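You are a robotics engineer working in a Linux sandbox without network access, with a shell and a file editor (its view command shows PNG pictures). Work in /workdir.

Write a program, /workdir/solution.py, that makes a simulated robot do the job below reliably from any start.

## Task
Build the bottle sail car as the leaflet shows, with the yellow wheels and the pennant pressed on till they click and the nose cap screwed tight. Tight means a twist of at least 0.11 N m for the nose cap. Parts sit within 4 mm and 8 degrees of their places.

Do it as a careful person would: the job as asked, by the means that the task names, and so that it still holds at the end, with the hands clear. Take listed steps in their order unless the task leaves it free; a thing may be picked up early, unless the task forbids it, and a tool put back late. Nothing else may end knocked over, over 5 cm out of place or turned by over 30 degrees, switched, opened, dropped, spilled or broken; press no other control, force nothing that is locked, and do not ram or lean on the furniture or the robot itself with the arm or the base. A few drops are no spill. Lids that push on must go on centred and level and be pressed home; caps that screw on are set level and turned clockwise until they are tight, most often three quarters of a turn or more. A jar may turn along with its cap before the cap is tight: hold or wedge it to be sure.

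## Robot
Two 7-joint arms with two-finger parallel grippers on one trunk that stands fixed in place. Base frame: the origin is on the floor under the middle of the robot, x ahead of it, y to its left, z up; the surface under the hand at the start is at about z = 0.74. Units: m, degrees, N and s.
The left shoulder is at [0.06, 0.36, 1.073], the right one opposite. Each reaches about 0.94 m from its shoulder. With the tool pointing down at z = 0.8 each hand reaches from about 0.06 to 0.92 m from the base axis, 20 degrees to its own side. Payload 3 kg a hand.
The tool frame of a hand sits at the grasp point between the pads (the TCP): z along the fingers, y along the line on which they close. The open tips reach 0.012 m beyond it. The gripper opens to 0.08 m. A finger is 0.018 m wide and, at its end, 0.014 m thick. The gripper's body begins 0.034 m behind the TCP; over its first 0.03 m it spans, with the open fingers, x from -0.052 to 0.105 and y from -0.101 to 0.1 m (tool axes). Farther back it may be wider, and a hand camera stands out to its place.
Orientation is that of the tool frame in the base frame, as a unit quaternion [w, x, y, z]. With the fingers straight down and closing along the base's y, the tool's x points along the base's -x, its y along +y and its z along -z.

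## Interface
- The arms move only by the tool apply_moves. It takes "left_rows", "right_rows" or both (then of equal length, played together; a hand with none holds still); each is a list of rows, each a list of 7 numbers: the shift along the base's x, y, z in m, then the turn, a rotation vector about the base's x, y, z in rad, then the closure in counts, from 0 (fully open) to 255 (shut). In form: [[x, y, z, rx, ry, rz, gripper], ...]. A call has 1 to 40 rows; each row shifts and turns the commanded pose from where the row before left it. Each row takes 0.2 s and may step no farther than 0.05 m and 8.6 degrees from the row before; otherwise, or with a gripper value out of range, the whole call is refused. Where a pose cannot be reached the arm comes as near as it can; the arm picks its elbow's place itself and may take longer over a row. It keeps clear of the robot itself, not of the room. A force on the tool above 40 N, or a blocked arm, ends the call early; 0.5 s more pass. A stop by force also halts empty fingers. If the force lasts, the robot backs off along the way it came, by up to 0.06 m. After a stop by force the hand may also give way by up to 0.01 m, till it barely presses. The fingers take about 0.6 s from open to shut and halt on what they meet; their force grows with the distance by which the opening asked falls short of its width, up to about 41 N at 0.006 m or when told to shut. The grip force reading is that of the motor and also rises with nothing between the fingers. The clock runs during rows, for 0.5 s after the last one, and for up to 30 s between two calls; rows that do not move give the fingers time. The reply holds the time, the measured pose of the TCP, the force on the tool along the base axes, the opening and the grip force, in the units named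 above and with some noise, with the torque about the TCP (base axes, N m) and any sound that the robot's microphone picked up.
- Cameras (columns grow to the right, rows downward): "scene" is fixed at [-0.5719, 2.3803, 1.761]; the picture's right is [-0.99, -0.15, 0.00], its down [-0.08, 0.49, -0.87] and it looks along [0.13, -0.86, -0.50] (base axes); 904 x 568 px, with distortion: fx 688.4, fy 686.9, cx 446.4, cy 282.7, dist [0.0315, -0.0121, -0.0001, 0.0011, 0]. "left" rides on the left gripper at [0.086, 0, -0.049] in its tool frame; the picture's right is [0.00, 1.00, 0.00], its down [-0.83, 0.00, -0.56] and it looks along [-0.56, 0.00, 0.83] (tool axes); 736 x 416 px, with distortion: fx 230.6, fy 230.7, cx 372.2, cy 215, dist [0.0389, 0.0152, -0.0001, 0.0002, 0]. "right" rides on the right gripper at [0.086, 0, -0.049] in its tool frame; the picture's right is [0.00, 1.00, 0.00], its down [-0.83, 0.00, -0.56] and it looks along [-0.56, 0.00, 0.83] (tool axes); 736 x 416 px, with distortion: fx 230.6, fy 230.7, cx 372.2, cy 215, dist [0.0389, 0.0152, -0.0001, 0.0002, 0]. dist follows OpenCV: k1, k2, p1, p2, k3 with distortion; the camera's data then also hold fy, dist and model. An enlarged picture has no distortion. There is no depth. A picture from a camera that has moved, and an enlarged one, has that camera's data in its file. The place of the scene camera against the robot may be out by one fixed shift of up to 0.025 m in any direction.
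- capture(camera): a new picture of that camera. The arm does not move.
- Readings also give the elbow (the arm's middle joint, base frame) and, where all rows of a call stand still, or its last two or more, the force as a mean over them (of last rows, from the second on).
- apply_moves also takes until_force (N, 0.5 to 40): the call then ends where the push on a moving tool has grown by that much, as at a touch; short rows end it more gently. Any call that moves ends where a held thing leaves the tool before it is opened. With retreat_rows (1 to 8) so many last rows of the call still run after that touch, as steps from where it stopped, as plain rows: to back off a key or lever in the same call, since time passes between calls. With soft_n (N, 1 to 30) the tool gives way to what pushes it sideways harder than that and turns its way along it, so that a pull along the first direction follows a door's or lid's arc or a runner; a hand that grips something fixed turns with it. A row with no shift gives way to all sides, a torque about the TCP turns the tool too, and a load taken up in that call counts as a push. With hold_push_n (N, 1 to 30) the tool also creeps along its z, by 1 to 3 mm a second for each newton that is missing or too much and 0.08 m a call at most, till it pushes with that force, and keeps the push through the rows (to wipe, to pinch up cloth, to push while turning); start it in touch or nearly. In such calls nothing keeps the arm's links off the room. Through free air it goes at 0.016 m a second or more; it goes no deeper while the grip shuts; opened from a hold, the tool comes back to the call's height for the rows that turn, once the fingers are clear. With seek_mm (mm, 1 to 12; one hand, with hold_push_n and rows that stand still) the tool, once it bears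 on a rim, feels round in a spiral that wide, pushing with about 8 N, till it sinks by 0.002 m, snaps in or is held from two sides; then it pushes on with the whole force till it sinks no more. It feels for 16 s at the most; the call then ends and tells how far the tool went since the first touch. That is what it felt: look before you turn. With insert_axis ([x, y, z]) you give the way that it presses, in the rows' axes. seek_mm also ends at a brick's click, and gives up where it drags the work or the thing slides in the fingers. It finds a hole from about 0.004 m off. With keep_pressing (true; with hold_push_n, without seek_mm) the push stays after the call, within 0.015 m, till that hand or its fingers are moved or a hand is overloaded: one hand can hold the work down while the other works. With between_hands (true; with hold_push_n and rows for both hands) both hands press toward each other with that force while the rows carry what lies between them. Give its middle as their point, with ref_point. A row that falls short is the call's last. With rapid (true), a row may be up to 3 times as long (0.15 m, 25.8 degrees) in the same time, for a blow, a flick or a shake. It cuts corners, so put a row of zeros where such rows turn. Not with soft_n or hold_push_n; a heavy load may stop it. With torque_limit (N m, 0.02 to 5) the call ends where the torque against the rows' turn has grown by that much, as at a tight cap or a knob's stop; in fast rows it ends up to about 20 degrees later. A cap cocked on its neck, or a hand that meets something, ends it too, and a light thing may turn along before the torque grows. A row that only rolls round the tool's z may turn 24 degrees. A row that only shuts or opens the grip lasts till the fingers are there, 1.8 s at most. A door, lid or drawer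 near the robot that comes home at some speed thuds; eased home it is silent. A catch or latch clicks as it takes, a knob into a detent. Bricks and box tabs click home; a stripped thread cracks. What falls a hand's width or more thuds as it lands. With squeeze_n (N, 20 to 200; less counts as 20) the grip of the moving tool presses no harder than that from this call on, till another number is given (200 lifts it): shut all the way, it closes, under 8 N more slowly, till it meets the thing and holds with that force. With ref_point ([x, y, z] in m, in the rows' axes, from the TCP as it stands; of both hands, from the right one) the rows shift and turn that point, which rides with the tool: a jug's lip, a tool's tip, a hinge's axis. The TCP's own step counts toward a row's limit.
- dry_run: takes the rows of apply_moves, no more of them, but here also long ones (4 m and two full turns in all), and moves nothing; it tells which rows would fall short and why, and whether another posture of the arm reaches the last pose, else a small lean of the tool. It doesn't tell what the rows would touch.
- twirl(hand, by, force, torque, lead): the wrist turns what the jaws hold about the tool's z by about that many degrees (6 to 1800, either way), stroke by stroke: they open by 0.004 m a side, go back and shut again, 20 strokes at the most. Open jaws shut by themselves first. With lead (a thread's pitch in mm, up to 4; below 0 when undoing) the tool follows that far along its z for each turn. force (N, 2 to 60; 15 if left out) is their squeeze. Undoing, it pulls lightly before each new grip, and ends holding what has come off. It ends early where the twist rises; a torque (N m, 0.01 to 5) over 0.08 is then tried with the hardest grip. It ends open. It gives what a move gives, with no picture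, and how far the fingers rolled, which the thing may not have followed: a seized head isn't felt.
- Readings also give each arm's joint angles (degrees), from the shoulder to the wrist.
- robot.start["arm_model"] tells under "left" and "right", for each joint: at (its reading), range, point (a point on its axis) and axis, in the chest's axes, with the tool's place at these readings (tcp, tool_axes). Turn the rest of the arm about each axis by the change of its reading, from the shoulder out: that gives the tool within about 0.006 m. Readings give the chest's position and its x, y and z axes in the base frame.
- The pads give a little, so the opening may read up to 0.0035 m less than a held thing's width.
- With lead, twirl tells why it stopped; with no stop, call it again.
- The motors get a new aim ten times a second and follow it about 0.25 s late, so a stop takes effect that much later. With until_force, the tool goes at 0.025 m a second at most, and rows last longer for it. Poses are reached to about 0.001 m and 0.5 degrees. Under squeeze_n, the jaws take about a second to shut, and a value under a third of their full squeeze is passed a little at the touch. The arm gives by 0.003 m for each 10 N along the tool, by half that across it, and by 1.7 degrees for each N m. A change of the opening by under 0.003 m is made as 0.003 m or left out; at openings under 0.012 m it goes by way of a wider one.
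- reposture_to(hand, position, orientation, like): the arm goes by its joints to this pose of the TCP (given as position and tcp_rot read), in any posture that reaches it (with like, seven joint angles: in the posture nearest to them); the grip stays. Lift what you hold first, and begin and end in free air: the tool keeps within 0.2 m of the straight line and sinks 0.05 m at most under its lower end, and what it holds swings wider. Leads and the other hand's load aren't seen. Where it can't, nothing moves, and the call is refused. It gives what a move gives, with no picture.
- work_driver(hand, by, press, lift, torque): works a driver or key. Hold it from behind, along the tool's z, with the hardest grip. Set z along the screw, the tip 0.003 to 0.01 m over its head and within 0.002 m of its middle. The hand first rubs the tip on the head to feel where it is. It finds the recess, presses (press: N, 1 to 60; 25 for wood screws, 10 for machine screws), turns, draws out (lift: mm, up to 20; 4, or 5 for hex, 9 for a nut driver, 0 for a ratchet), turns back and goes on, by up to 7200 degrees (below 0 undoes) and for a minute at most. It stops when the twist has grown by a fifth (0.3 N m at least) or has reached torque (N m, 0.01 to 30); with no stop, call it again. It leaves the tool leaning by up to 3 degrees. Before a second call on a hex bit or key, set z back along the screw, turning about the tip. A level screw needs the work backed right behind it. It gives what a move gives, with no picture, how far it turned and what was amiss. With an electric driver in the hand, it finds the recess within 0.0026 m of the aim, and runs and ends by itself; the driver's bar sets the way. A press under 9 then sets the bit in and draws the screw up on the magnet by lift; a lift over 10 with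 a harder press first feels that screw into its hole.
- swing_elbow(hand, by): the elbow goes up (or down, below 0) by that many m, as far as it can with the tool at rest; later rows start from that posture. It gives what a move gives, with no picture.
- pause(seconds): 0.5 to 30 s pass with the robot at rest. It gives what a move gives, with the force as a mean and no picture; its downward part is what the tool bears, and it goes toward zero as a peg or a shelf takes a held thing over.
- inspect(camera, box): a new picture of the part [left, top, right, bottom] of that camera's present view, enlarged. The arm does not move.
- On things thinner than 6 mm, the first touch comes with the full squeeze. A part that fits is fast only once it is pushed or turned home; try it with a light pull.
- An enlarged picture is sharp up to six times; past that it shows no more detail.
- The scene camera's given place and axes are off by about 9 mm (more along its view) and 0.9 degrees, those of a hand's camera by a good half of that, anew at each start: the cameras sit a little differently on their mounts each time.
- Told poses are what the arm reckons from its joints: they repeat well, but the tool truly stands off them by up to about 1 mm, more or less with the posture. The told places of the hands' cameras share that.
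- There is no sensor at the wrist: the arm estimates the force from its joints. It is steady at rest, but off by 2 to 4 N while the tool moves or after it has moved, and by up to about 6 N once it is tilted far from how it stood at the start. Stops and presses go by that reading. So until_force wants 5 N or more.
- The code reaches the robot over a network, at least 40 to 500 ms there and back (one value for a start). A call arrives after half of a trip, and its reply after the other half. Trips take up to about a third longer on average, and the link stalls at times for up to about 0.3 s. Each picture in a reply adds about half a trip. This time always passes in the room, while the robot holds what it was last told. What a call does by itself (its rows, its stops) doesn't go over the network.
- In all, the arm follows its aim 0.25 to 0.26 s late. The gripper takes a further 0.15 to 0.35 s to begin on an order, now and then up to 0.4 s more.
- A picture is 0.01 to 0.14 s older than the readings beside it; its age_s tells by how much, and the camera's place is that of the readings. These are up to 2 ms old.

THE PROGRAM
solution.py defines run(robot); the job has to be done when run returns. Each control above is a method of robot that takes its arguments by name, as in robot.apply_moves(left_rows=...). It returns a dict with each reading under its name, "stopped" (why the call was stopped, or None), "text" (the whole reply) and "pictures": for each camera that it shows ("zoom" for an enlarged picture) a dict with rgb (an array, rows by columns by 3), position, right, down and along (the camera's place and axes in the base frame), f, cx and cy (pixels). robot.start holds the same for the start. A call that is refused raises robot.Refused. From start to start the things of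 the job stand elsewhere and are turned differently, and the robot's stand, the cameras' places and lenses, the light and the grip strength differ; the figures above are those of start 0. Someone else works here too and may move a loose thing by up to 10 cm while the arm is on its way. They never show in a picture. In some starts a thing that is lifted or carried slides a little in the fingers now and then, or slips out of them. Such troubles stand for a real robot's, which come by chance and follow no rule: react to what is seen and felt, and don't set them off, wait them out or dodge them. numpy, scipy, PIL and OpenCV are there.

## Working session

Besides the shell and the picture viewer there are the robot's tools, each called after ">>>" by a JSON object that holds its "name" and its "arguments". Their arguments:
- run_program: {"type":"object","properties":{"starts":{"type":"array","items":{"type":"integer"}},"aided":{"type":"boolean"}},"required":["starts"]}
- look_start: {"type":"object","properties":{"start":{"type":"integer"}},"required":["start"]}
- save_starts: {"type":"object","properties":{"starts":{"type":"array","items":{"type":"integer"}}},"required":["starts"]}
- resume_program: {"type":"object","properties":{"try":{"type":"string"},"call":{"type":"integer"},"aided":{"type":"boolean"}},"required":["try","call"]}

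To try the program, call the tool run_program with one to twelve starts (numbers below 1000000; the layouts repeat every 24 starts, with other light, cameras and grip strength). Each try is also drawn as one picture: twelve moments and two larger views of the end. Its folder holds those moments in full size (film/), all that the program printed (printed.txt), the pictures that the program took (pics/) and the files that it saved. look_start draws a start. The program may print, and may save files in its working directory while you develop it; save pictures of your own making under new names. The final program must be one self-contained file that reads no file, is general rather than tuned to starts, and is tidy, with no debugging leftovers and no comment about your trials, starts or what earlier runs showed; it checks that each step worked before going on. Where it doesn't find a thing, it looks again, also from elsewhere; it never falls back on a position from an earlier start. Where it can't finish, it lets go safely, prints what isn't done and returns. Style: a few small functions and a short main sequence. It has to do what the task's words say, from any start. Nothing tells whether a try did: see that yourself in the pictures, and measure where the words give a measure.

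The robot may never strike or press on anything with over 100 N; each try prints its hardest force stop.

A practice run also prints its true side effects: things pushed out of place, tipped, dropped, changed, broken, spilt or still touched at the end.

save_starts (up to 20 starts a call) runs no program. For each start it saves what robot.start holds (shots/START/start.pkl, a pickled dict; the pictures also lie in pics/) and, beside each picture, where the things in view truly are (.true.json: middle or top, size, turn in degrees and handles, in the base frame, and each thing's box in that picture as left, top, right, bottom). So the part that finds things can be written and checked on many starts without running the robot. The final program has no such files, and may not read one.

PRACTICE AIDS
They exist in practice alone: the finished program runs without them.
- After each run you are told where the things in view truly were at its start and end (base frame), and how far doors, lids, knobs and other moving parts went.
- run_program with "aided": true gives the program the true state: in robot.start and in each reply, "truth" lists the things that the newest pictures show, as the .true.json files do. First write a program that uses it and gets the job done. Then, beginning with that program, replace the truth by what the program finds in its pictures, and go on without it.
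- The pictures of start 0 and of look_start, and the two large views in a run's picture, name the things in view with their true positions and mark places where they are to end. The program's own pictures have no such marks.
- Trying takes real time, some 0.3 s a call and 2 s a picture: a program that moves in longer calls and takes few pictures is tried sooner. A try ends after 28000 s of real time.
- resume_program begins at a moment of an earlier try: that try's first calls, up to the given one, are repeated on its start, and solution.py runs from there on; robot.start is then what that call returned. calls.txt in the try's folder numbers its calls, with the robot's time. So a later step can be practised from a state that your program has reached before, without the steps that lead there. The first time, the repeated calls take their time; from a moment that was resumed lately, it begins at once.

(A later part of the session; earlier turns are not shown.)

View /workdir/runs/030_start154/film.png

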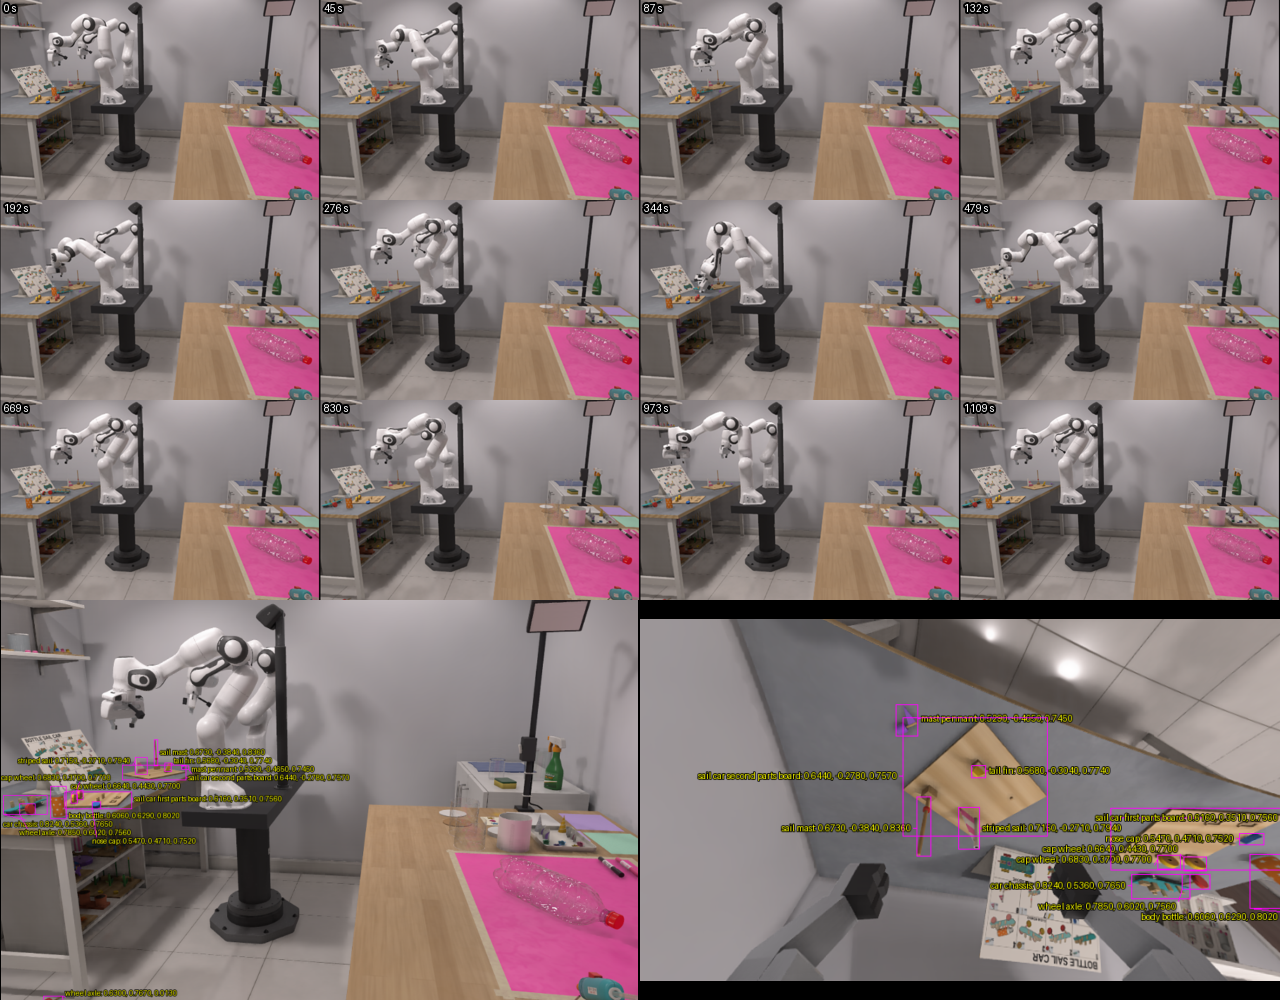

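View /workdir/runs/030_start156/film.png

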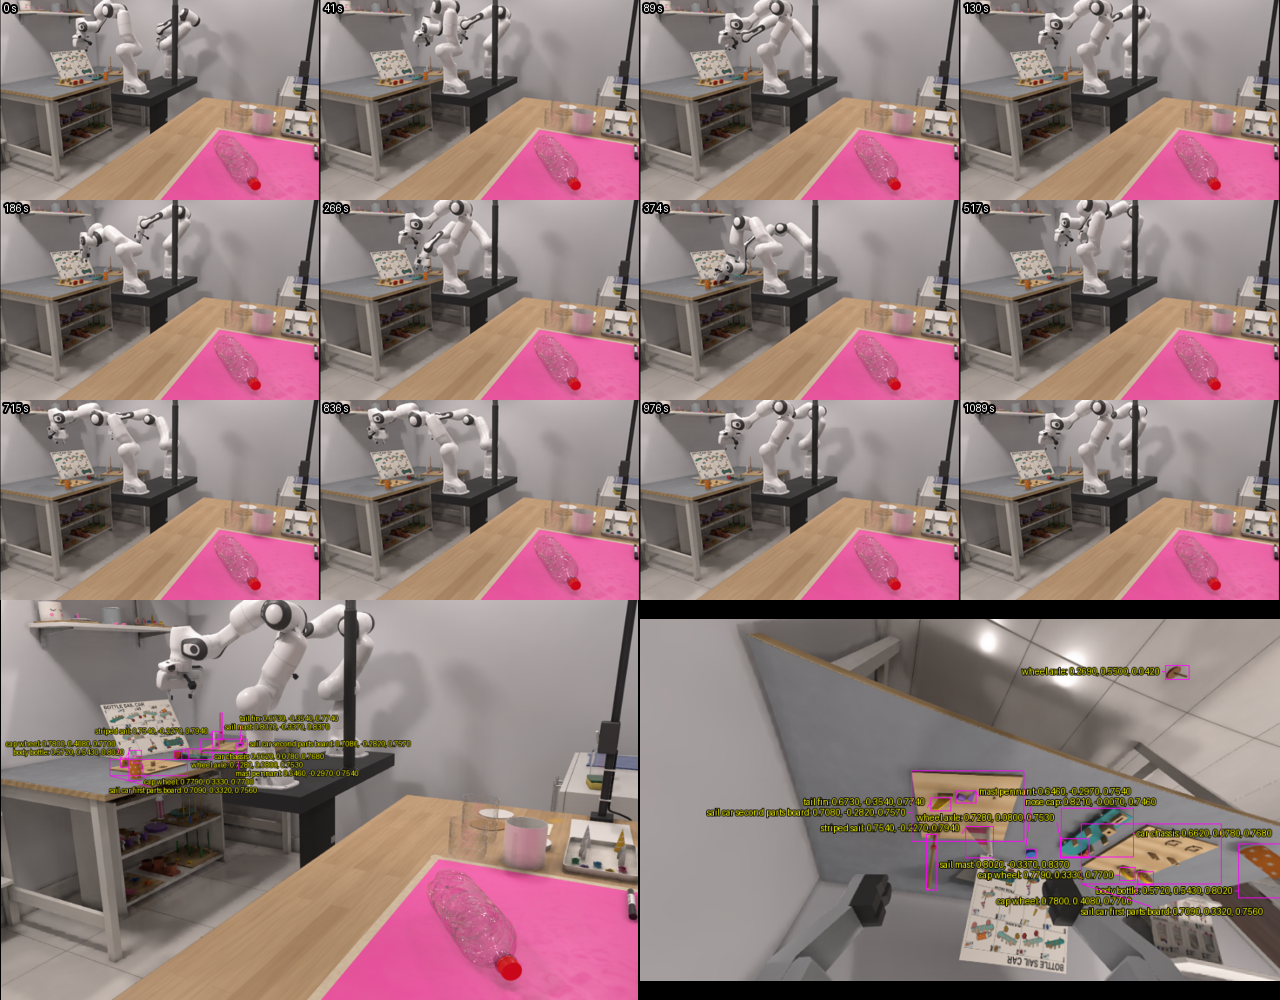

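```bash
cd /workdir && cat lg.sh && grep -v '^ *[0-9.]* *\(fit#\|recognise#\)' runs/030_start154/log.txt | cut -c1-230 | sed -n 1,120p
```

```text
# lg.sh rundir t0 t1
awk -v t=$2 -v u=${3:-99999} '$1>t && $1<u' runs/$1/log.txt | grep -v -E "back_off|let_go|survey|make_room|station|plan_work|fetch|slide_in|until_force.: 8|squeeze_n| (grasp|line_up|hold|put) TROUBLE" | sed -E 's/plan\((left|right) c=[0-9.]+ w=([0-9.]+) at (\[[^]]*\]) (z\[[^]]*\]).*\) /plan(\1 w\2 \3 \4) /; s/ \([0-9.]+s\)//; s/ +/ /g; s/ M \[[^]]*\]//' | cut -c1-170
   0.0 look_round 
   7.4 survey  [  ]
  18.0 calibrate left [400 380 360 340] [55 70]
  65.8 calibrate right [400 380 360 340] [55 70]
 111.2 look_round 
 117.6 survey  [            ]
 128.0 calibrate left [320 300 280 170 150] [30 45 65]
 191.9 swing from [   6.1   54.4   35.7   70.5  -31.9   59.5 -176.3] [729.5 -20.7 902.4]
 193.2 SWING {'hand': 'left', 'by': 0.0187666332468757} [  18.6   49.3   15.8   71.8  -13.    55.6 -184.5] sag 3 [729.3 -20.6 902.1] t: 193.2 | left_position: [0.7293, -0.0206, 0.9021] | left_tcp_rot: [0.017, 0.939, -0.342, 0.042]
 211.3 swing from [ 72.1  45.1 -44.  107.   25.3  36.5  58.4] [632.5  47.1 843. ]
 212.7 SWING {'hand': 'left', 'by': 0.035084115387762495} [ 53.5  36.7 -24.1 108.   -0.8  33.5  75. ] sag 7 [632.7  47.6 842.6] t: 212.7 | left_position: [0.6327, 0.0476, 0.8426] | left_tcp_rot: [0.125, -0.34, 0.931, 0.045] | left
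 221.5 swing from [ 22.6 -39.1 -25.6 153.1 -15.6  54.9 -11. ] [ 439.3  380.4 1079.2]
 222.7 SWING {'hand': 'left', 'by': 0.013147373066837418} [ 11.9 -36.7 -15.7 153.4  -7.2  53.6 -17.7] sag 5 [ 439.7  380.5 1079.5] t: 222.7 | left_position: [0.4397, 0.3805, 1.0795] | left_tcp_rot: [0.082, 0.173, 0.981, -0.015] | 
 224.3 calibrate right [320 300 280 170 150] [30 45 65]
 253.3 swing from [ -9.5  49.8  42.3 100.   -2.8  33.5 -78.2] [649.    7.9 847.1]
 254.6 SWING {'hand': 'right', 'by': 0.029125910254154178} [  4.5  43.   26.5  99.4  19.8  35.2 -92.2] sag 6 [649.2   8.  847.4] t: 254.6 | left_position: [0.4398, 0.3799, 1.0799] | left_tcp_rot: [0.086, 0.174, 0.981, -0.014] | le
 275.6 SAVED front_axle t=275.60
 275.6 survey 
 275.6 make_room  [front axle rear axle rear wheel front wheel] 180
 275.6 plan_work_place  [   ] 180
 275.6   -> [pose[640.  40. 761.] h180  [bottle]] (2.9s)
 275.6 fetch  bottle 
 275.6 grasp plan(left c=0.16 w=26 at [623. 233. 871.] z[ 0.  0. -1.] x[-0.7 -0.7 -0. ] -> [605. 630. 864.] z[-0.  0. -1.] x[ 0.3 -1.  -0. ]) bottle
 293.1      l 6 {'until_force': 8} [623.6 231.9 872.6] w44.0 F [-0.7 -0.6  0. ] M [0.13, 0.09, 0.06]  
 294.7      l 1 {'squeeze_n': 20} [623.5 231.8 872.3] w25.6 F [-0.5 -0.4 -0.2] M [0.13, 0.09, 0.06]  
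 296.3 put plan(left c=0.16 w=26 at [623. 233. 871.] z[ 0.  0. -1.] x[-0.7 -0.7 -0. ] -> [605. 630. 864.] z[-0.  0. -1.] x[ 0.3 -1.  -0. ]) bottle
 305.0      l 8 {'until_force': 7} [605.8 628.2 869.5] w25.6 F [ 0.2 -0.9 -0.9] M [-0.06, 0.14, -0.19]  
 305.0 let_go left
 307.8 fetch  chassis 
 307.8 grasp plan(right c=2.09 w=64 at [670.  48. 781.] z[-0.4  0.3 -0.9] x[-0.7  0.5  0.5] -> [650.  11. 811.] z[-0.   0.5 -0.9] x[-0.   0.9  0.5]) chassis
 327.6      r 6 {'until_force': 8} [669.7  48.6 780.3] w80.0 F [-0.2  1.1 -0.1] M [0.09, -0.24, 0.25]  
 329.3      r 1 {'squeeze_n': 200} [670.   48.4 780.7] w63.4 F [0.7 1.4 0.4] M [-0.01, -0.24, 0.14]  
 335.6 fetch  axle 
 335.6 grasp plan(left c=2.35 w=42 at [526. 323. 777.] z[ 0.4  0.3 -0.8] x[0.9 0.1 0.5] -> [706.  80. 782.] z[ 0.  -0.5 -0.9] x[ 0.  -0.9  0.5]) axle
 347.2      l 5 {'until_force': 8} [528.8 325.  775.9] w59.6 F [-2.1 -0.7  0.3] M [0.08, 0.03, -0.32]  
 348.9      l 1 {'squeeze_n': 200} [528.8 325.  775.8] w41.0 F [-2.1 -0.5  0.5] M [0.07, 0.01, -0.33]  
 350.5 line_up plan(left c=2.35 w=42 at [526. 323. 777.] z[ 0.4  0.3 -0.8] x[0.9 0.1 0.5] -> [706.  80. 782.] z[ 0.  -0.5 -0.9] x[ 0.  -0.9  0.5]) axle 
 366.8 slide_in plan(left c=2.35 w=42 at [526. 323. 777.] z[ 0.4  0.3 -0.8] x[0.9 0.1 0.5] -> [706.  80. 782.] z[ 0.  -0.5 -0.9] x[ 0.  -0.9  0.5]) axle 
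 370.8      l 9 {'until_force': 6} [705.7 143.5 781.1] w41.0 F [-0.6  0.  -0.5] M [-0.28, 0.24, 0.03]  
 370.8 stands 64.87613164848504 0.7965367457551428
 374.5 SLIP/REFUSED st position: [0.0, -0.0, 1.0732] | chest axes: [[1.0, 0.0, 0.0], [0.0, 1.0, 0.0], [0.0, 0.0, 1.0]] | stopped in row 10 (left hand): the held thing left the tool; the commanded pose is now the measured one
 374.5 slide_in TROUBLE something slipped out of the left hand
 374.5 TROUBLE something slipped out of the left hand
 374.5 recover 
 374.5 back_off left
 374.5 let_go left
 378.7 back_off right
 378.7 lower right
 381.2      r 14 {'until_force': 6} [650.2  10.3 780.4] w63.4 F [ 0.7  0.6 -1.9] M [0.05, -0.03, 0.19] stopped in row 10 (right hand): the force on the tool changed by as much as was asked; the commanded pose now lies on the row's
 381.2 let_go right
 384.9 SAVED front_axle t=384.90
 384.9 survey 
 396.6 make_room  [front axle rear axle rear wheel front wheel] 180
 396.6 plan_work_place  [   ] 180
 396.6   -> [pose[643.  42. 761.] h180  [pennant axle]] (1.8s)
 396.6 fetch  pennant 
 396.6 grasp plan(right c=0.70 w=16 at [491. -30. 756.] z[-0. -0. -1.] x[-0.1 -1.   0. ] -> [ 548. -466.  756.] z[-0. -0. -1.] x[ 0.7 -0.8 -0. ]) pennant
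 420.6      r 6 {'until_force': 8} [491.1 -27.9 755.3] w34.2 F [ 0.3  0.1 -0.2] M [-0.05, 0.02, 0.13]  
 421.8      r 1 {'squeeze_n': 200} [491.1 -27.9 755.4] w15.2 F [0.3 0.1 0.1] M [-0.06, 0.02, 0.14]  
 423.4 put plan(right c=0.70 w=16 at [491. -30. 756.] z[-0. -0. -1.] x[-0.1 -1.   0. ] -> [ 548. -466.  756.] z[-0. -0. -1.] x[ 0.7 -0.8 -0. ]) pennant
 433.1      r 9 {'until_force': 7} [ 546.9 -465.3  756.4] w15.2 F [-0.3 -1.6  0. ] M [0.33, 0.02, 0.16]  
 433.1 let_go right
 435.9 fetch  axle 
 435.9 grasp plan(left c=0.03 w=42 at [711. 124. 760.] z[ 0.  -0.2 -1. ] x[-0.   1.  -0.2] -> [813. 480. 762.] z[ 0.  -0.1 -1. ] x[-0.5  0.9 -0.1]) axle
 449.8 grasp plan(left c=0.04 w=42 at [708. 126. 760.] z[-0.  -0.2 -1. ] x[ 0.   1.  -0.2] -> [813. 480. 762.] z[ 0.  -0.1 -1. ] x[-0.5  0.9 -0.1]) axle
 457.5      l 6 {'until_force': 8} [707.8 125.3 760.9] w59.6 F [-0.2 -0.7  0.1] M [-0.07, 0.07, 0.01]  
 459.2      l 1 {'squeeze_n': 200} [707.9 125.5 760.8] w41.2 F [ 0.4 -0.4  0.2] M [-0.2, 0.07, -0.04]  
 460.8 put plan(left c=0.04 w=42 at [708. 126. 760.] z[-0.  -0.2 -1. ] x[ 0.   1.  -0.2] -> [813. 480. 762.] z[ 0.  -0.1 -1. ] x[-0.5  0.9 -0.1]) axle
 469.8      l 9 {'until_force': 7} [814.1 478.5 762.1] w41.2 F [-0.9  0.2  2.1] M [-0.12, -0.17, 0.16]  
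 469.8 let_go left
 472.4 fetch  chassis 
 472.4 study  chassis
 485.6 study TROUBLE the chassis can't be made out
 485.6 fetch TROUBLE the chassis can't be made out
 485.6 TROUBLE the chassis can't be made out
 485.6 recover 
 485.6 back_off left
 485.6 let_go left
 490.7 back_off right
 490.7 let_go right
 494.9 SAVED front_axle t=494.90
 494.9 survey 
 502.7 make_room  [front axle rear axle rear wheel front wheel] 180
 502.7 plan_work_place  [   ] 180
 502.7   -> [pose[660.  60. 761.] h180  []] (4.0s)
 502.7 fetch  chassis 
 502.7 study  chassis
 528.2 plan_regrip  chassis [ ] []
 528.2   -> plan(left c=1.61 w=22 at [763. 342. 781.] z[-0.1  0.1 -1. ] x[-0.8 -0.5  0. ] -> [571.   0. 773.] z[-0.  0. -1.] x[-1.  0.  0.]) (4.3s)
 528.2 grasp plan(left c=1.61 w=22 at [763. 342. 781.] z[-0.1  0.1 -1. ] x[-0.8 -0.5  0. ] -> [571.   0. 773.] z[-0.  0. -1.] x[-1.  0.  0.]) chassis
 551.9      l 5 {'until_force': 8} [761.9 342.1 781.1] w40.0 F [-0.3 -1.1  1.2] M [0.11, -0.02, -0.07]  
 553.1      l 1 {'squeeze_n': 200} [762.1 342.1 781.2] w21.8 F [ 0.  -1.1  1.1] M [0.11, 0.01, -0.07]  
 554.6 put plan(left c=1.61 w=22 at [763. 342. 781.] z[-0.1  0.1 -1. ] x[-0.8 -0.5  0. ] -> [571.   0. 773.] z[-0.  0. -1.] x[-1.  0.  0.]) chassis
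 564.3      l 8 {'until_force': 7} [570.4   0.8 775. ] w21.8 F [-0.3 -0.1  3.2] M [0.4, -0.18, -0.04]  
 564.3 let_go left
 567.1 grasp plan(right c=1.50 w=64 at [633. -35. 780.] z[ 0.   0.7 -0.7] x[0.  0.7 0.7] -> [670.  30. 810.] z[-0.   0.6 -0.8] x[-0.   0.8  0.6]) chassis
 582.9      r 5 {'until_force': 8} [633.2 -32.1 779.7] w80.0 F [1.  2.1 0.1] M [-0.12, -0.14, 0.33]  
 584.8      r 1 {'squeeze_n': 200} [633.4 -32.2 779.9] w63.4 F [ 1.6  2.  -0.1] M [-0.1, -0.06, 0.33]  
 589.9 fetch  axle 
 589.9 grasp plan(left c=2.55 w=42 at [507. 396. 776.] z[ 0.4  0.3 -0.8] x[0.9 0.1 0.5] -> [726. 100. 783.] z[-0.  -0.5 -0.9] x[-0.  -0.9  0.5]) axle
 601.7      l 6 {'until_force': 8} [509.4 397.2 775. ] w59.6 F [-1.6  1.3  1.3] M [-0.19, -0.12, -0.23]  
 603.5      l 1 {'squeeze_n': 200} [509.3 397.1 774.8] w41.2 F [-1.7  0.9  0. ] M [-0.08, -0.09, -0.26]  
 605.1 line_up plan(left c=2.55 w=42 at [507. 396. 776.] z[ 0.4  0.3 -0.8] x[0.9 0.1 0.5] -> [726. 100. 783.] z[-0.  -0.5 -0.9] x[-0.  -0.9  0.5]) axle 
 622.1 slide_in plan(left c=2.55 w=42 at [507. 396. 776.] z[ 0.4  0.3 -0.8] x[0.9 0.1 0.5] -> [726. 100. 783.] z[-0.  -0.5 -0.9] x[-0.  -0.9  0.5]) axle 
 626.8      l 9 {'until_force': 6} [725.4 167.9 764.5] w40.8 F [ 0.2 -1.  -0.5] M [-0.19, 0.34, -0.12] stopped in row 3 (left hand): the force on the tool changed by as much as was asked; the commanded pose now lies on the row's l
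 626.8 slide_in TROUBLE the axle is not where it was
 626.8 TROUBLE the axle is not where it was
 626.8 recover 
 626.8 back_off left
 632.7 plan_rest  axle [] 
 632.7   -> plan(left c=1.08 w=42 at [729. 190. 782.] z[-0.  -0.5 -0.8] x[-0.  -0.8  0.5] -> [770. 168. 769.] z[ 0.5 -0.3 -0.8] x[-0.9 -0.1 -0.5]) (0.8s)
 632.7 put plan(left c=1.08 w=42 at [729. 190. 782.] z[-0.  -0.5 -0.8] x[-0.  -0.8  0.5] -> [770. 168. 769.] z[ 0.5 -0.3 -0.8] x[-0.9 -0.1 -0.5]) axle
 644.6      l 9 {'until_force': 7} [768.5 168.2 767.1] w40.8 F [-0.1 -0.6  1.2] M [0.03, 0.11, -0.11]  
 644.6 let_go left
 647.4 let_go left
 651.8 back_off right
 651.8 lower right
 654.2      r 14 {'until_force': 6} [669.4  28.9 780.4] w63.4 F [0.7 1.3 1. ] M [-0.04, 0.01, 0.21] stopped in row 9 (right hand): the force on the tool changed by as much as was asked; the commanded pose now lies on the row's lin
 654.2 let_go right
 658.0 SAVED front_axle t=658.00
```

```bash
cd /workdir && ./lg.sh 030_start154 360 400; echo ...; ./lg.sh 030_start154 440 530; echo ...;  ./lg.sh 030_start154 615 760
```

```text
 363.8 fit#45 axle 0.91/141 d=[ 1.4 -0.4 -0.3 -0.7 0.2 0.1] chassis 0.99/110 d=[ 0.2 -2.8 1.1 -0.4 0.2 -0.1]
 366.8 fit#46 axle 0.89/363 d=[ 0.1 -0.4 0.1 0. 0.1 -0.1] chassis 0.99/118 d=[ 0. 0.2 0.1 0.1 0.1 -0. ]
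 370.8 l 9 {'until_force': 6} [705.7 143.5 781.1] w41.0 F [-0.6 0. -0.5] 
 370.8 fit#47 axle 0.83/371 d=[ 0.3 0.1 -0.2 -0.2 0. -0.1] chassis 0.99/122 d=[ 0.2 0. -0.4 0.3 -0.1 -0. ]
 370.8 stands 64.87613164848504 0.7965367457551428
 374.5 SLIP/REFUSED st position: [0.0, -0.0, 1.0732] | chest axes: [[1.0, 0.0, 0.0], [0.0, 1.0, 0.0], [0.0, 0.0, 1.0]] | stopped in row 10 (left hand): the held thing lef
 374.5 TROUBLE something slipped out of the left hand
 374.5 recover 
 378.7 lower right
 381.2 r 14 {'until_force': 6} [650.2 10.3 780.4] w63.4 F [ 0.7 0.6 -1.9] stopped in row 10 (right hand): the force on the tool changed by as much as was asked; the comma
 384.9 SAVED front_axle t=384.90
 396.6 recognise#48 teal [620. 3. 780.] -> ('chassis', [643.0, 41.0, 763.0], [0.0, -0.09, 1.0], 180, 'vague') 4.4s
 396.6 recognise#49 red [689. 139. 780.] -> ('axle', [712.0, 89.0, 754.0], [-0.99, 0.0, 0.17], 91, '') 2.1s
 396.6 -> [pose[643. 42. 761.] h180 [pennant axle]]
 396.6 grasp plan(right w16 [491. -30. 756.] z[-0. -0. -1.]) pennant
...
 449.8 fit#54 axle 1.00/171 d=[-3.7 2.4 0.5 -0.1 0. -0.8]
 449.8 grasp plan(left w42 [708. 126. 760.] z[-0. -0.2 -1. ]) axle
 454.1 fit#55 axle 0.99/169 d=[ 0.1 0.1 0.2 -0.1 -0.1 -0.3]
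 460.8 fit#56 axle 1.00/162 d=[-0.1 0.8 0.5 -1.4 0. -0.2]
 460.8 put plan(left w42 [708. 126. 760.] z[-0. -0.2 -1. ]) axle
 466.7 fit#57 axle 1.00/163 d=[-0.2 -0.1 0.6 -0.6 -0.6 -0.3]
 469.8 l 9 {'until_force': 7} [814.1 478.5 762.1] w41.2 F [-0.9 0.2 2.1] 
 472.4 fit#58 axle 0.99/163 d=[ 0.1 -0.8 -1.6 -0.4 -0.2 1.2]
 472.4 study chassis
 485.6 recognise#59 teal [671. 42. 756.] -> None 1.0s
 485.6 study TROUBLE the chassis can't be made out
 485.6 TROUBLE the chassis can't be made out
 485.6 recover 
 494.9 SAVED front_axle t=494.90
 502.7 recognise#60 teal [778. 379. 780.] -> ('chassis', [808.0, 368.0, 765.0], [0.04, -0.08, 1.0], -148, 'vague') 4.4s
 502.7 -> [pose[660. 60. 761.] h180 []]
 502.7 study chassis
 528.2 recognise#61 teal [831. 383. 756.] -> ('chassis', [804.0, 369.0, 767.0], [0.04, -0.09, 0.99], -148, 'vague') 6.7s
 528.2 plan_regrip chassis [ ] []
 528.2 -> plan(left w22 [763. 342. 781.] z[-0.1 0.1 -1. ])
 528.2 grasp plan(left w22 [763. 342. 781.] z[-0.1 0.1 -1. ]) chassis
...
 618.7 fit#70 axle 0.95/88 d=[ 1.6 -0.3 0.7 -11. 0.7 -0.3] chassis 1.00/116 d=[-0.2 -6.1 -1.6 -5.3 0.5 -0.2]
 622.1 fit#71 axle 0.65/127 d=[ 0.5 -2.4 1.3 -5.2 -0.1 -0.1] chassis 0.99/111 d=[ 0. -1.1 -1. -2. -0.1 0.1]
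 626.8 l 9 {'until_force': 6} [725.4 167.9 764.5] w40.8 F [ 0.2 -1. -0.5] stopped in row 3 (left hand): the force on the tool changed by as much as was asked; the command
 626.8 fit#72 axle 0.32/121 d=[-0.1 0.2 0.2 3.9 -0.3 -0.1] chassis 0.97/102 d=[-0.1 0.2 0. -0. 0. -0. ]
 626.8 TROUBLE the axle is not where it was
 626.8 recover 
 632.7 fit#73 axle 0.68/226 d=[ -0.7 5.3 -1. -36.8 2.2 -1.6]
 632.7 plan_rest axle [] 
 632.7 -> plan(left w42 [729. 190. 782.] z[-0. -0.5 -0.8])
 632.7 put plan(left w42 [729. 190. 782.] z[-0. -0.5 -0.8]) axle
 641.5 fit#74 axle 0.74/233 d=[ 1.7 -1. 1.2 -1. -1.3 -0. ]
 644.6 l 9 {'until_force': 7} [768.5 168.2 767.1] w40.8 F [-0.1 -0.6 1.2] 
 647.4 fit#75 axle 0.94/254 d=[-1.3 0.4 -1.6 0.1 -0.4 0.7]
 651.8 lower right
 654.2 r 14 {'until_force': 6} [669.4 28.9 780.4] w63.4 F [0.7 1.3 1. ] stopped in row 9 (right hand): the force on the tool changed by as much as was asked; the commande
 658.0 SAVED front_axle t=658.00
 669.2 GONE axle
 669.2 recognise#76 teal [639. 23. 780.] -> ('chassis', [661.0, 60.0, 765.0], [0.0, -0.13, 0.99], -180, 'vague') 4.4s
 669.2 recognise#77 red [706. 144. 780.] -> ('axle', [729.0, 94.0, 754.0], [-0.98, -0.0, 0.18], 91, '') 2.4s
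 669.2 -> [pose[661. 62. 761.] h-180 [axle axle]]
 669.2 study axle
 694.5 swing from [ -8.3 48.7 28.3 86.3 -49.6 31.7 -134.1] [813.4 165.2 885.3]
 695.7 SWING {'hand': 'left', 'by': 0.0160666985628352} [ 0.7 45.8 16.5 87.6 -36.3 27.3 -140.6] sag 6 [813.8 165.3 885.3] t: 695.7 | left_position: [0.8138, 0.1653, 0.885
 697.4 recognise#78 red [775. 165. 761.] -> ('axle', [737.0, 166.0, 752.0], [-0.97, -0.0, 0.24], 0, '') 1.7s
 697.4 grasp plan(left w42 [772. 166. 761.] z[ 0.1 0. -1. ]) axle
 704.0 fit#79 axle 1.00/150 d=[-0.5 0.2 -0. -0. -0.1 -0.2]
 710.4 fit#80 axle 0.83/336 d=[-0.1 0.3 0.3 0.1 -2.4 -0.1]
 710.4 put plan(left w42 [772. 166. 761.] z[ 0.1 0. -1. ]) axle
 717.6 fit#81 axle 0.78/337 d=[ 0. -1.4 0.4 -0.8 -1. 0.5]
 721.2 l 9 {'until_force': 7} [811.6 481.9 760.9] w41.2 F [ 0.1 -0.4 -0.2] 
 724.0 fit#82 axle 1.00/152 d=[ 0.9 -1.2 -0.6 -0.1 0. -0.5]
 724.0 grasp plan(left w42 [729. 130. 760.] z[-0. 0. -1.]) axle
 733.1 fit#83 axle 1.00/152 d=[-3.1 2.2 0.1 -0.4 0. -0.6]
 739.8 fit#84 axle 0.85/163 d=[ 0.6 -1.1 -1.9 8.5 -0.2 -0.4]
 739.8 put plan(left w42 [726. 132. 800.] z[-0. -0. -1.]) axle
 746.1 fit#85 axle 0.78/318 d=[-1.6 -1.5 1.7 -0.4 -6.5 -0.4]
 749.6 TEXT grasp_force: 0.0 | right_joint angles: [-7.5, -35.8, 2.8, 153.9, 7.7, 52.7, -28.8] | right_elbow: [-0.0571, -0.34, 1.3771] | left joints allow a turn about th
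 749.6 l 9 {'until_force': 7} [750.5 601.4 762.2] w40.8 F [ 0.3 -0.9 2.6] {'heard': 'thud, thud'}
 752.4 fit#86 axle 0.91/152 d=[-0.5 -0.1 -1. -0.1 -1. -0.4]
 752.4 study chassis
```

```bash
cd /workdir && ./lg.sh 030_start156 320 480 | grep -v SWING
```

```text
 325.6 fit#52 chassis 0.95/37 d=[-0.5 -0.2 1. -0.1 0.2 -0.2]
 325.6 put plan(left w22 [692. -12. 773.] z[-0. -0. -1.]) chassis
 330.3 swing from [ 3.7 45.6 30.1 100.2 -31.4 42.7 -99.7] [623.4 19.5 803.6]
 333.0 fit#53 chassis 0.88/344 d=[-1. -0.4 -1.3 0.1 0.3 0.2]
 335.9 l 8 {'until_force': 7} [623.7 19.5 773.9] w21.7 F [-0.4 1.3 3.9] 
 338.7 fit#54 chassis 0.99/90 d=[-0.5 0.1 0.2 -0.2 0.1 0. ]
 338.7 grasp plan(right w64 [688. 23. 781.] z[-0.3 0.6 -0.8]) chassis
 352.2 fit#55 chassis 0.99/160 d=[ 0.1 -1.5 -0.8 -0.3 0. 0.1]
 358.4 fit#56 chassis 0.99/143 d=[-1.1 -0. 0. 0.3 0.1 0.1]
 362.3 grasp plan(left w42 [616. 332. 770.] z[ 0.5 -0. -0.9]) axle
 370.6 fit#57 axle 0.81/59 d=[ 0.5 1. -0.2 -0. 0.1 -0.1]
 377.3 fit#58 axle 0.79/71 d=[ 0.2 0.8 1.2 0.3 1.6 -0. ]
 377.3 line_up plan(left w42 [616. 332. 770.] z[ 0.5 -0. -0.9]) axle 
 390.8 fit#59 axle 0.97/105 d=[-1.5 -1.1 0.1 -1. 0.2 -0. ] chassis 1.00/123 d=[ 0.5 -0.3 0.2 -0.2 0.1 -0.1]
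 393.9 fit#60 axle 0.91/114 d=[ 0.4 0.3 -0.1 0.1 0.1 0. ] chassis 1.00/126 d=[ 0.3 0.1 0.1 -0. -0. -0. ]
 398.1 l 9 {'until_force': 6} [728.5 187.6 775.4] w41.0 F [1.2 5.1 0.3] 
 398.1 fit#61 axle 0.87/406 d=[-0.5 -0.2 -0.1 0.2 0.2 0. ] chassis 1.00/128 d=[-0.1 -0.2 0.2 0.1 0. 0. ]
 398.1 stands 68.90856891190622 1.079264072888764
 400.8 fit#62 axle 0.92/114 d=[ 0.2 -0.5 0.1 0.4 0.5 0.1] chassis 0.98/130 d=[-0.2 -0.1 -0. -0. -0.1 0.1]
 405.2 l 9 {'until_force': 6} [727.7 188.4 774.3] w41.0 F [0.9 2.6 1.6] stopped in row 9 (left hand): the force on the tool changed by as much as was asked; the commanded
 405.2 fit#63 axle 0.93/113 d=[ 0.1 0.2 -0.2 0.1 0.2 -0.1] chassis 0.99/127 d=[ 0.1 0.3 -0.1 0.1 0. -0. ]
 405.2 stands 68.92003612695194 1.0188836976778983
 407.8 fit#64 axle 0.92/115 d=[0. 0.2 0.5 0. 0.3 0. ] chassis 1.00/127 d=[ 0.1 -0.1 0.3 -0.1 -0. 0.1]
 412.0 l 9 {'until_force': 6} [729.6 188.3 773.7] w41.0 F [0.2 1. 0.4] stopped in row 9 (left hand): the force on the tool changed by as much as was asked; the commanded 
 412.0 fit#65 axle 0.94/118 d=[ 0.1 -0. 1.3 -1.7 -0.1 0.2] chassis 1.00/130 d=[-0.1 -0.1 -0.3 -0.1 -0.1 -0.2]
 412.0 stands 71.44090229438463 4.215942436270605
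 415.0 fit#66 axle 0.91/117 d=[ 0.1 0.2 -0.2 -0.1 0.1 -0. ] chassis 0.98/122 d=[ 0.2 -0. 0.1 0. 0. 0. ]
 419.2 l 9 {'until_force': 6} [729.4 184.8 772. ] w41.0 F [0. 3.2 0.5] stopped in row 9 (left hand): the force on the tool changed by as much as was asked; the commanded 
 419.2 fit#67 axle 0.92/115 d=[-0.8 -0.3 -0.1 0.1 0.2 0.1] chassis 1.00/124 d=[-0.2 -0.3 -0.1 -0. 0.1 0. ]
 419.2 stands 69.29802037680939 0.856834825024402
 421.9 fit#68 axle 0.92/115 d=[ 0.5 0.3 -0.1 -0. 0.1 -0.1] chassis 1.00/125 d=[ 0.2 0.1 -0.1 0.1 -0. 0. ]
 425.9 l 9 {'until_force': 6} [730.4 180.1 770.3] w41.0 F [-0.1 4.8 1. ] 
 425.9 fit#69 axle 0.94/118 d=[ 0. -0.1 0. 0.2 0.1 -0. ] chassis 1.00/124 d=[-0.2 -0.1 -0.1 -0. 0.1 -0.1]
 425.9 stands 64.89652036267732 1.6362590882750574
 431.6 l 17 {'until_force': 7.0} [728.6 116.4 773.6] w41.0 F [ 1.2 2.2 -0.3] 
 431.6 fit#70 axle 0.93/71 d=[-0.2 -0.1 0. 0.6 -0.1 0.1] chassis 1.00/139 d=[ 0.1 -0.1 0.1 -0.1 -0.1 0.1]
 431.6 stands 0.9212030899845491 0.8247078937290595
 436.4 grasp plan(left w42 [616. 407. 770.] z[ 0.5 -0. -0.9]) axle
 451.1 fit#71 axle 0.82/60 d=[ 0.8 1.3 -0. 0. 0.2 0.1]
 457.9 fit#72 axle 0.84/70 d=[ 0.1 1.2 1.5 0.3 1.4 -0.7]
 457.9 line_up plan(left w42 [616. 407. 770.] z[ 0.5 -0. -0.9]) axle 
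 464.9 SLIP/REFUSED 0001, 1.0728] | chest axes: [[1.0, 0.0, 0.0001], [0.0, 1.0, 0.0], [-0.0001, 0.0, 1.0]] | heard: thud | stopped in row 25 (left hand): the held thing l
 464.9 TROUBLE something slipped out of the left hand
 464.9 recover 
 466.1 TEXT ht_grasp_force: 24.0 | right_joint angles: [15.8, 49.2, 17.2, 92.3, 48.1, 29.8, 75.7] | right_elbow: [0.333, -0.2579, 1.2198] | left joints allow a turn about
 466.1 l 1 {} [600.3 361.1 875.9] w23.2 F [ 0.5 0.9 -0.6] {'heard': 'thud'}
 469.2 lower right
 471.7 r 14 {'until_force': 6} [671.4 43.9 781.4] w63.5 F [ 0.4 0.2 -1. ] stopped in row 9 (right hand): the force on the tool changed by as much as was asked; the comman
 475.6 SAVED rear_axle t=475.60
```

```bash
cd /workdir && ./lg.sh 030_start155 270 2100 | grep -v -E "SWING|swing from|fit#|push |TEXT" | cut -c1-150 | awk 'NR>25' | head -130; grep -h -c SLIP runs/0[2-3]*/log.txt | tr '\n' ' '
```

```text
 547.5 grasp plan(right w22 [783. -63. 773.] z[ 0. -0. -1.]) chassis
 571.4 put plan(right w22 [783. -63. 773.] z[ 0. -0. -1.]) chassis
 580.7 r 8 {'until_force': 7} [674.8 -0.1 772.5] w21.6 F [-0.1 -0.4 1.3] 
 583.4 grasp plan(right w64 [735. -30. 780.] z[-0. 0.6 -0.8]) chassis
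 601.8 grasp plan(left w42 [663. 271. 770.] z[ 0.5 0. -0.9]) axle
 617.2 line_up plan(left w42 [663. 271. 770.] z[ 0.5 0. -0.9]) axle 
 638.5 l 9 {'until_force': 6} [745.8 106.2 775.1] w40.9 F [ 2.7 6.1 -0.8] 
 638.5 stands 68.7383899560221 1.1105124769797867
 645.9 l 9 {'until_force': 6} [746.2 106.5 774.7] w40.9 F [ 1.5 4.3 -0.7] 
 645.9 stands 68.6688628967781 0.8417609344613849
 653.0 l 9 {'until_force': 6} [746.9 103.9 774.6] w40.9 F [ 0.8 2.3 -0.5] 
 653.0 stands 64.41912470947763 1.4214324190188672
 658.9 l 17 {'until_force': 7.0} [745.2 40.1 776. ] w40.9 F [ 3.6 3. -2.4] 
 658.9 stands 0.8491642965404723 0.8361029980361674
 663.8 grasp plan(left w42 [660. 346. 769.] z[ 0.5 0. -0.9]) axle
 684.7 line_up plan(left w42 [660. 346. 769.] z[ 0.5 0. -0.9]) axle 
 706.0 l 9 {'until_force': 6} [613.3 102.9 774.6] w40.9 F [ 1.3 1. -1. ] 
 706.0 stands 63.4013010796097 0.9609662256957314
 712.8 l 16 {'until_force': 7.0} [613.8 40. 776.5] w40.9 F [ 0.9 4.1 -3.5] 
 712.8 stands 1.4672166269418965 0.77288333522564
 723.4 put plan(right w64 [735. -30. 780.] z[-0. 0.6 -0.8]) chassis
 729.4 r 8 {'until_force': 7} [689.7 -36.5 779.1] w63.0 F [-2. -2.7 2. ] 
 732.3 SAVED rear_wheel t=732.30
 739.3 -> [pose[680. 0. 761.] h180 []]
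 739.3 plan_regrip yellow wheel [ ] []
 739.3 -> plan(left w42 [826. 279. 770.] z[ 0.2 0. -1. ])
 739.3 grasp plan(left w42 [826. 279. 770.] z[ 0.2 0. -1. ]) yellow wheel
 770.5 put plan(left w42 [826. 279. 770.] z[ 0.2 0. -1. ]) yellow wheel
 780.3 l 9 {'until_force': 7} [ 621.3 -119.9 760.3] w40.9 F [1.1 0.3 1. ] 
 783.2 grasp plan(right w42 [ 622. -128. 759.] z[-0.6 0.4 -0.7]) yellow wheel
 811.3 hold left axle pose[ 66. -44. 4.] h90 [pose[ 1. -161. 28.] h0]
 811.3 grasp plan(left w42 [614. 40. 760.] z[-0. -0.6 -0.8]) axle
 827.1 line_up plan(right w42 [ 622. -128. 759.] z[-0.6 0.4 -0.7]) yellow wheel 
 844.2 press_on plan(right w42 [ 622. -128. 759.] z[-0.6 0.4 -0.7]) yellow wheel rear wheel
 859.3 r 3 {} [615.7 -28.5 757.3] w40.7 F [ -0.8 -18.8 0.3] {'heard': 'snap'}
 860.6 eased right [613.4 -37.5 757.6] w40.7 F [-0.2 -0.1 -0.5]
 873.8 SAVED front_wheel t=873.80
 880.1 -> [pose[681. 3. 761.] h179 []]
 880.1 plan_regrip yellow wheel [ ] []
 880.1 -> plan(left w42 [823. 354. 770.] z[ 0. 0. -1.])
 880.1 grasp plan(left w42 [823. 354. 770.] z[ 0. 0. -1.]) yellow wheel
 917.8 put plan(left w42 [823. 354. 770.] z[ 0. 0. -1.]) yellow wheel
 928.0 l 9 {'until_force': 7} [ 679.4 -103.3 760.8] w40.7 F [ 0.4 -0.3 -0.7] 
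 930.9 grasp plan(right w42 [ 673. -110. 761.] z[-0.4 0.7 -0.7]) yellow wheel
 957.2 hold left axle pose[-66. -44. 4.] h90 [pose[ 2. -4. 0.] h0]
 957.2 grasp plan(left w42 [748. 48. 761.] z[-0. -0.8 -0.6]) axle
 972.4 line_up plan(right w42 [ 673. -110. 761.] z[-0.4 0.7 -0.7]) yellow wheel 
 987.8 press_on plan(right w42 [ 673. -110. 761.] z[-0.4 0.7 -0.7]) yellow wheel front wheel
1005.4 r 3 {} [749. -17.3 759.4] w41.2 F [ -2. -19.9 1. ] {'heard': 'snap'}
1006.7 eased right [746. -28.1 759.5] w41.2 F [-1.6 -0.2 3.1]
1019.6 SAVED bottle t=1019.60
1025.9 -> [pose[680. -20. 761.] h-105 []]
1025.9 grasp plan(left w56 [715. 8. 788.] z[-0. 0. -1.]) chassis
1045.6 put plan(left w56 [715. 8. 788.] z[-0. 0. -1.]) chassis
1054.5 l 9 {'until_force': 7} [688.5 15.1 787.9] w55.4 F [-0.2 -0.4 0.2] 
1057.2 grasp plan(right w26 [ 663. -568. 863.] z[ 0.6 -0.8 0. ]) bottle
1086.0 line_up plan(right w26 [ 663. -568. 863.] z[ 0.6 -0.8 0. ]) bottle 
1118.8 r 9 {'until_force': 6} [697.9 61.2 814.9] w24.8 F [-0.2 -0.4 1.1] 
1118.8 stands 18.88284059243665 0.7848251833974658
1122.2 r 5 {'until_force': 7.0} [698.5 61.7 795.8] w24.8 F [0.1 0. 0.6] 
1122.2 stands 0.7486146373375959 1.0234518642000778
1128.5 SAVED cap t=1128.50
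1144.1 -> [pose[678. -20. 761.] h-105 []]
1144.1 grasp plan(left w32 [743. 479. 759.] z[-0.2 -0.3 -0.9]) cap
1173.5 hold right bottle pose[-9. 0. 35.] h-0
1173.5 grasp plan(right w44 [681. -12. 796.] z[ 0.1 0.3 -0.9]) bottle
1186.8 line_up plan(left w32 [743. 479. 759.] z[-0.2 -0.3 -0.9]) cap 
1208.6 cap stands (np.float64(8.967901967981751), np.float64(1.2582638145697704))
1208.6 TROUBLE the cap does not go over the neck
1208.6 recover 
1215.5 plan_rest cap [] 
1215.5 -> plan(left w32 [712. 94. 794.] z[-0.3 -0.9 -0.3])
1215.5 put plan(left w32 [712. 94. 794.] z[-0.3 -0.9 -0.3]) cap
1215.5 lower left
1220.3 l 4 {'until_force': 6} [712.2 93.1 785.7] w31.1 F [1.3 2.7 0.1] stopped in row 4 (left hand): the force on the tool changed by as much as was a
1228.6 SAVED cap t=1228.60
1240.9 recognise#139 blue [679. 104. 780.] -> ('cap', [705.0, 84.0, 756.0], [-1.0, -0.0, -0.0], -82, '') 1.8s
1240.9 -> [pose[681. -25. 761.] h-106 [cap]]
1240.9 grasp plan(left w32 [706. 86. 760.] z[-0.1 -0.3 -0.9]) cap
1261.1 put plan(left w32 [706. 86. 760.] z[-0.1 -0.3 -0.9]) cap
1270.7 l 8 {'until_force': 7} [650.8 496.5 757.3] w31.3 F [-0.4 -0.1 0.5] 
1273.6 plan_regrip cap [ ] []
1273.6 -> plan(inf)
1273.6 plan_meeting cap [ ] []
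1273.6 -> plan(inf)
1273.6 plan_rest cap [ ]
1273.6 -> plan(left w32 [653. 502. 760.] z[-0.3 -0.2 -0.9])
1273.6 grasp plan(left w32 [653. 502. 760.] z[-0.3 -0.2 -0.9]) cap
1322.3 put plan(left w32 [653. 502. 760.] z[-0.3 -0.2 -0.9]) cap
1341.1 l 8 {'until_force': 7} [796.6 -42.2 759.3] w31.3 F [ 0.6 1.3 -0.5] 
1344.2 plan_regrip cap [ ] []
1344.2 -> plan(inf)
1344.2 plan_meeting cap [ ] []
1344.2 -> plan(inf)
1344.2 plan_rest cap [ ]
1344.2 -> plan(right w32 [791. -42. 758.] z[ 0.3 -0.2 -0.9])
1344.2 grasp plan(right w32 [791. -42. 758.] z[ 0.3 -0.2 -0.9]) cap
1390.7 plan_regrip cap [ ] []
1390.7 -> plan(inf)
1390.7 plan_meeting cap [ ] []
1390.7 -> plan(right w32 [783. -35. 758.] z[ 0.1 -0.1 -1. ])
1390.7 grasp plan(right w32 [783. -35. 758.] z[ 0.1 -0.1 -1. ]) cap
1423.7 plan_regrip cap [ ] []
1423.7 -> plan(inf)
1423.7 plan_meeting cap [ ] []
1423.7 -> plan(right w32 [781. -35. 753.] z[ 0. -0. -1.])
1423.7 grasp plan(right w32 [781. -35. 753.] z[ 0. -0. -1.]) cap
1449.0 nudge cap
1449.0 plan_nudge cap
1449.0 -> plan(inf)
1449.0 nudge TROUBLE the cap can't be reached
1449.0 TROUBLE the cap can't be reached
1449.0 recover 
1472.5 SAVED cap t=1472.50
1481.8 -> [pose[660. -40. 761.] h-90 []]
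1481.8 grasp plan(right w22 [668. -72. 797.] z[ 0. -0. -1.]) chassis
1506.3 put plan(right w22 [668. -72. 797.] z[ 0. -0. -1.]) chassis
1513.2 r 9 {'until_force': 7} [659.1 -90.3 795.9] w21.4 F [ 0.7 1.1 -0.7] 
1516.3 study cap
1527.6 recognise#155 blue [783. -40. 742.] -> ('cap', [782.0, -35.0, 746.0], [-0.0, 0.0, 1.0], 2, '') 2.7s
1527.6 grasp plan(left w32 [777. -30. 757.] z[ 0.1 -0.1 -1. ]) cap
1560.3 hold right bottle pose[-9. 0. 35.] h-0
1560.3 grasp plan(right w44 [659. -30. 796.] z[-0. 0.3 -0.9]) bottle
1575.1 line_up plan(left w32 [777. -30. 757.] z[ 0.1 -0.1 -1. ]) cap 
1593.1 cap stands (np.float64(9.682632717371561), np.float64(0.5394364869800732))
1593.1 TROUBLE the cap does not go over the neck
1593.1 recover 
1600.0 plan_rest cap [] 
1600.0 -> plan(left w32 [660. 78. 800.] z[-0.1 -1. -0.1])
1600.0 put plan(left w32 [660. 78. 800.] z[-0.1 -1. -0.1]) cap
0 0 0 0 0 0 0 0 1 0 2 0 0 0 0 0 0 0 0 0 0 0 0 0 1 0 1 
```

```bash
cd /workdir && for f in /tmp/w_b/out/*.txt; do echo "$(basename $f): $(grep -c CLASH $f) $(grep -c NOWAY $f) $(grep -i -E 'backing off|Not done|is built|Traceback' $f | cut -c1-70 | tr '\n' '|')"; done | sort -n | cut -c1-260
```

```text
0.txt: 2 0 The sail car is built.|
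1.txt: 0 0 The sail car is built.|
2.txt: 0 0 The sail car is built.|
3.txt: 0 0 The sail car is built.|
4.txt: 0 0 The sail car is built.|
5.txt: 1 0 The sail car is built.|
6.txt: 0 0 The sail car is built.|
7.txt: 0 0 the cap can't be reached; backing off|The sail car is built.|
8.txt: 0 0 The sail car is built.|
9.txt: 0 0 The sail car is built.|
10.txt: 1 0 The sail car is built.|
11.txt: 0 0 The sail car is built.|
12.txt: 0 0 The sail car is built.|
13.txt: 0 0 The sail car is built.|
14.txt: 0 0 The sail car is built.|
15.txt: 0 1 the left hand did not arrive: there is no clear way; backing off|The sail car is built.|
16.txt: 3 20 the right hand did not arrive: there is no clear way; backing off|the right hand did not arrive: there is no clear way; backing off|the right hand did not arrive: there is no clear way; backing off|the right hand did not arrive: there is no clear 
17.txt: 0 0 The sail car is built.|
18.txt: 0 0 The sail car is built.|
19.txt: 0 0 The sail car is built.|
20.txt: 0 0 The sail car is built.|
21.txt: 0 0 The sail car is built.|
22.txt: 0 0 The sail car is built.|
23.txt: 0 0 The sail car is built.|
```

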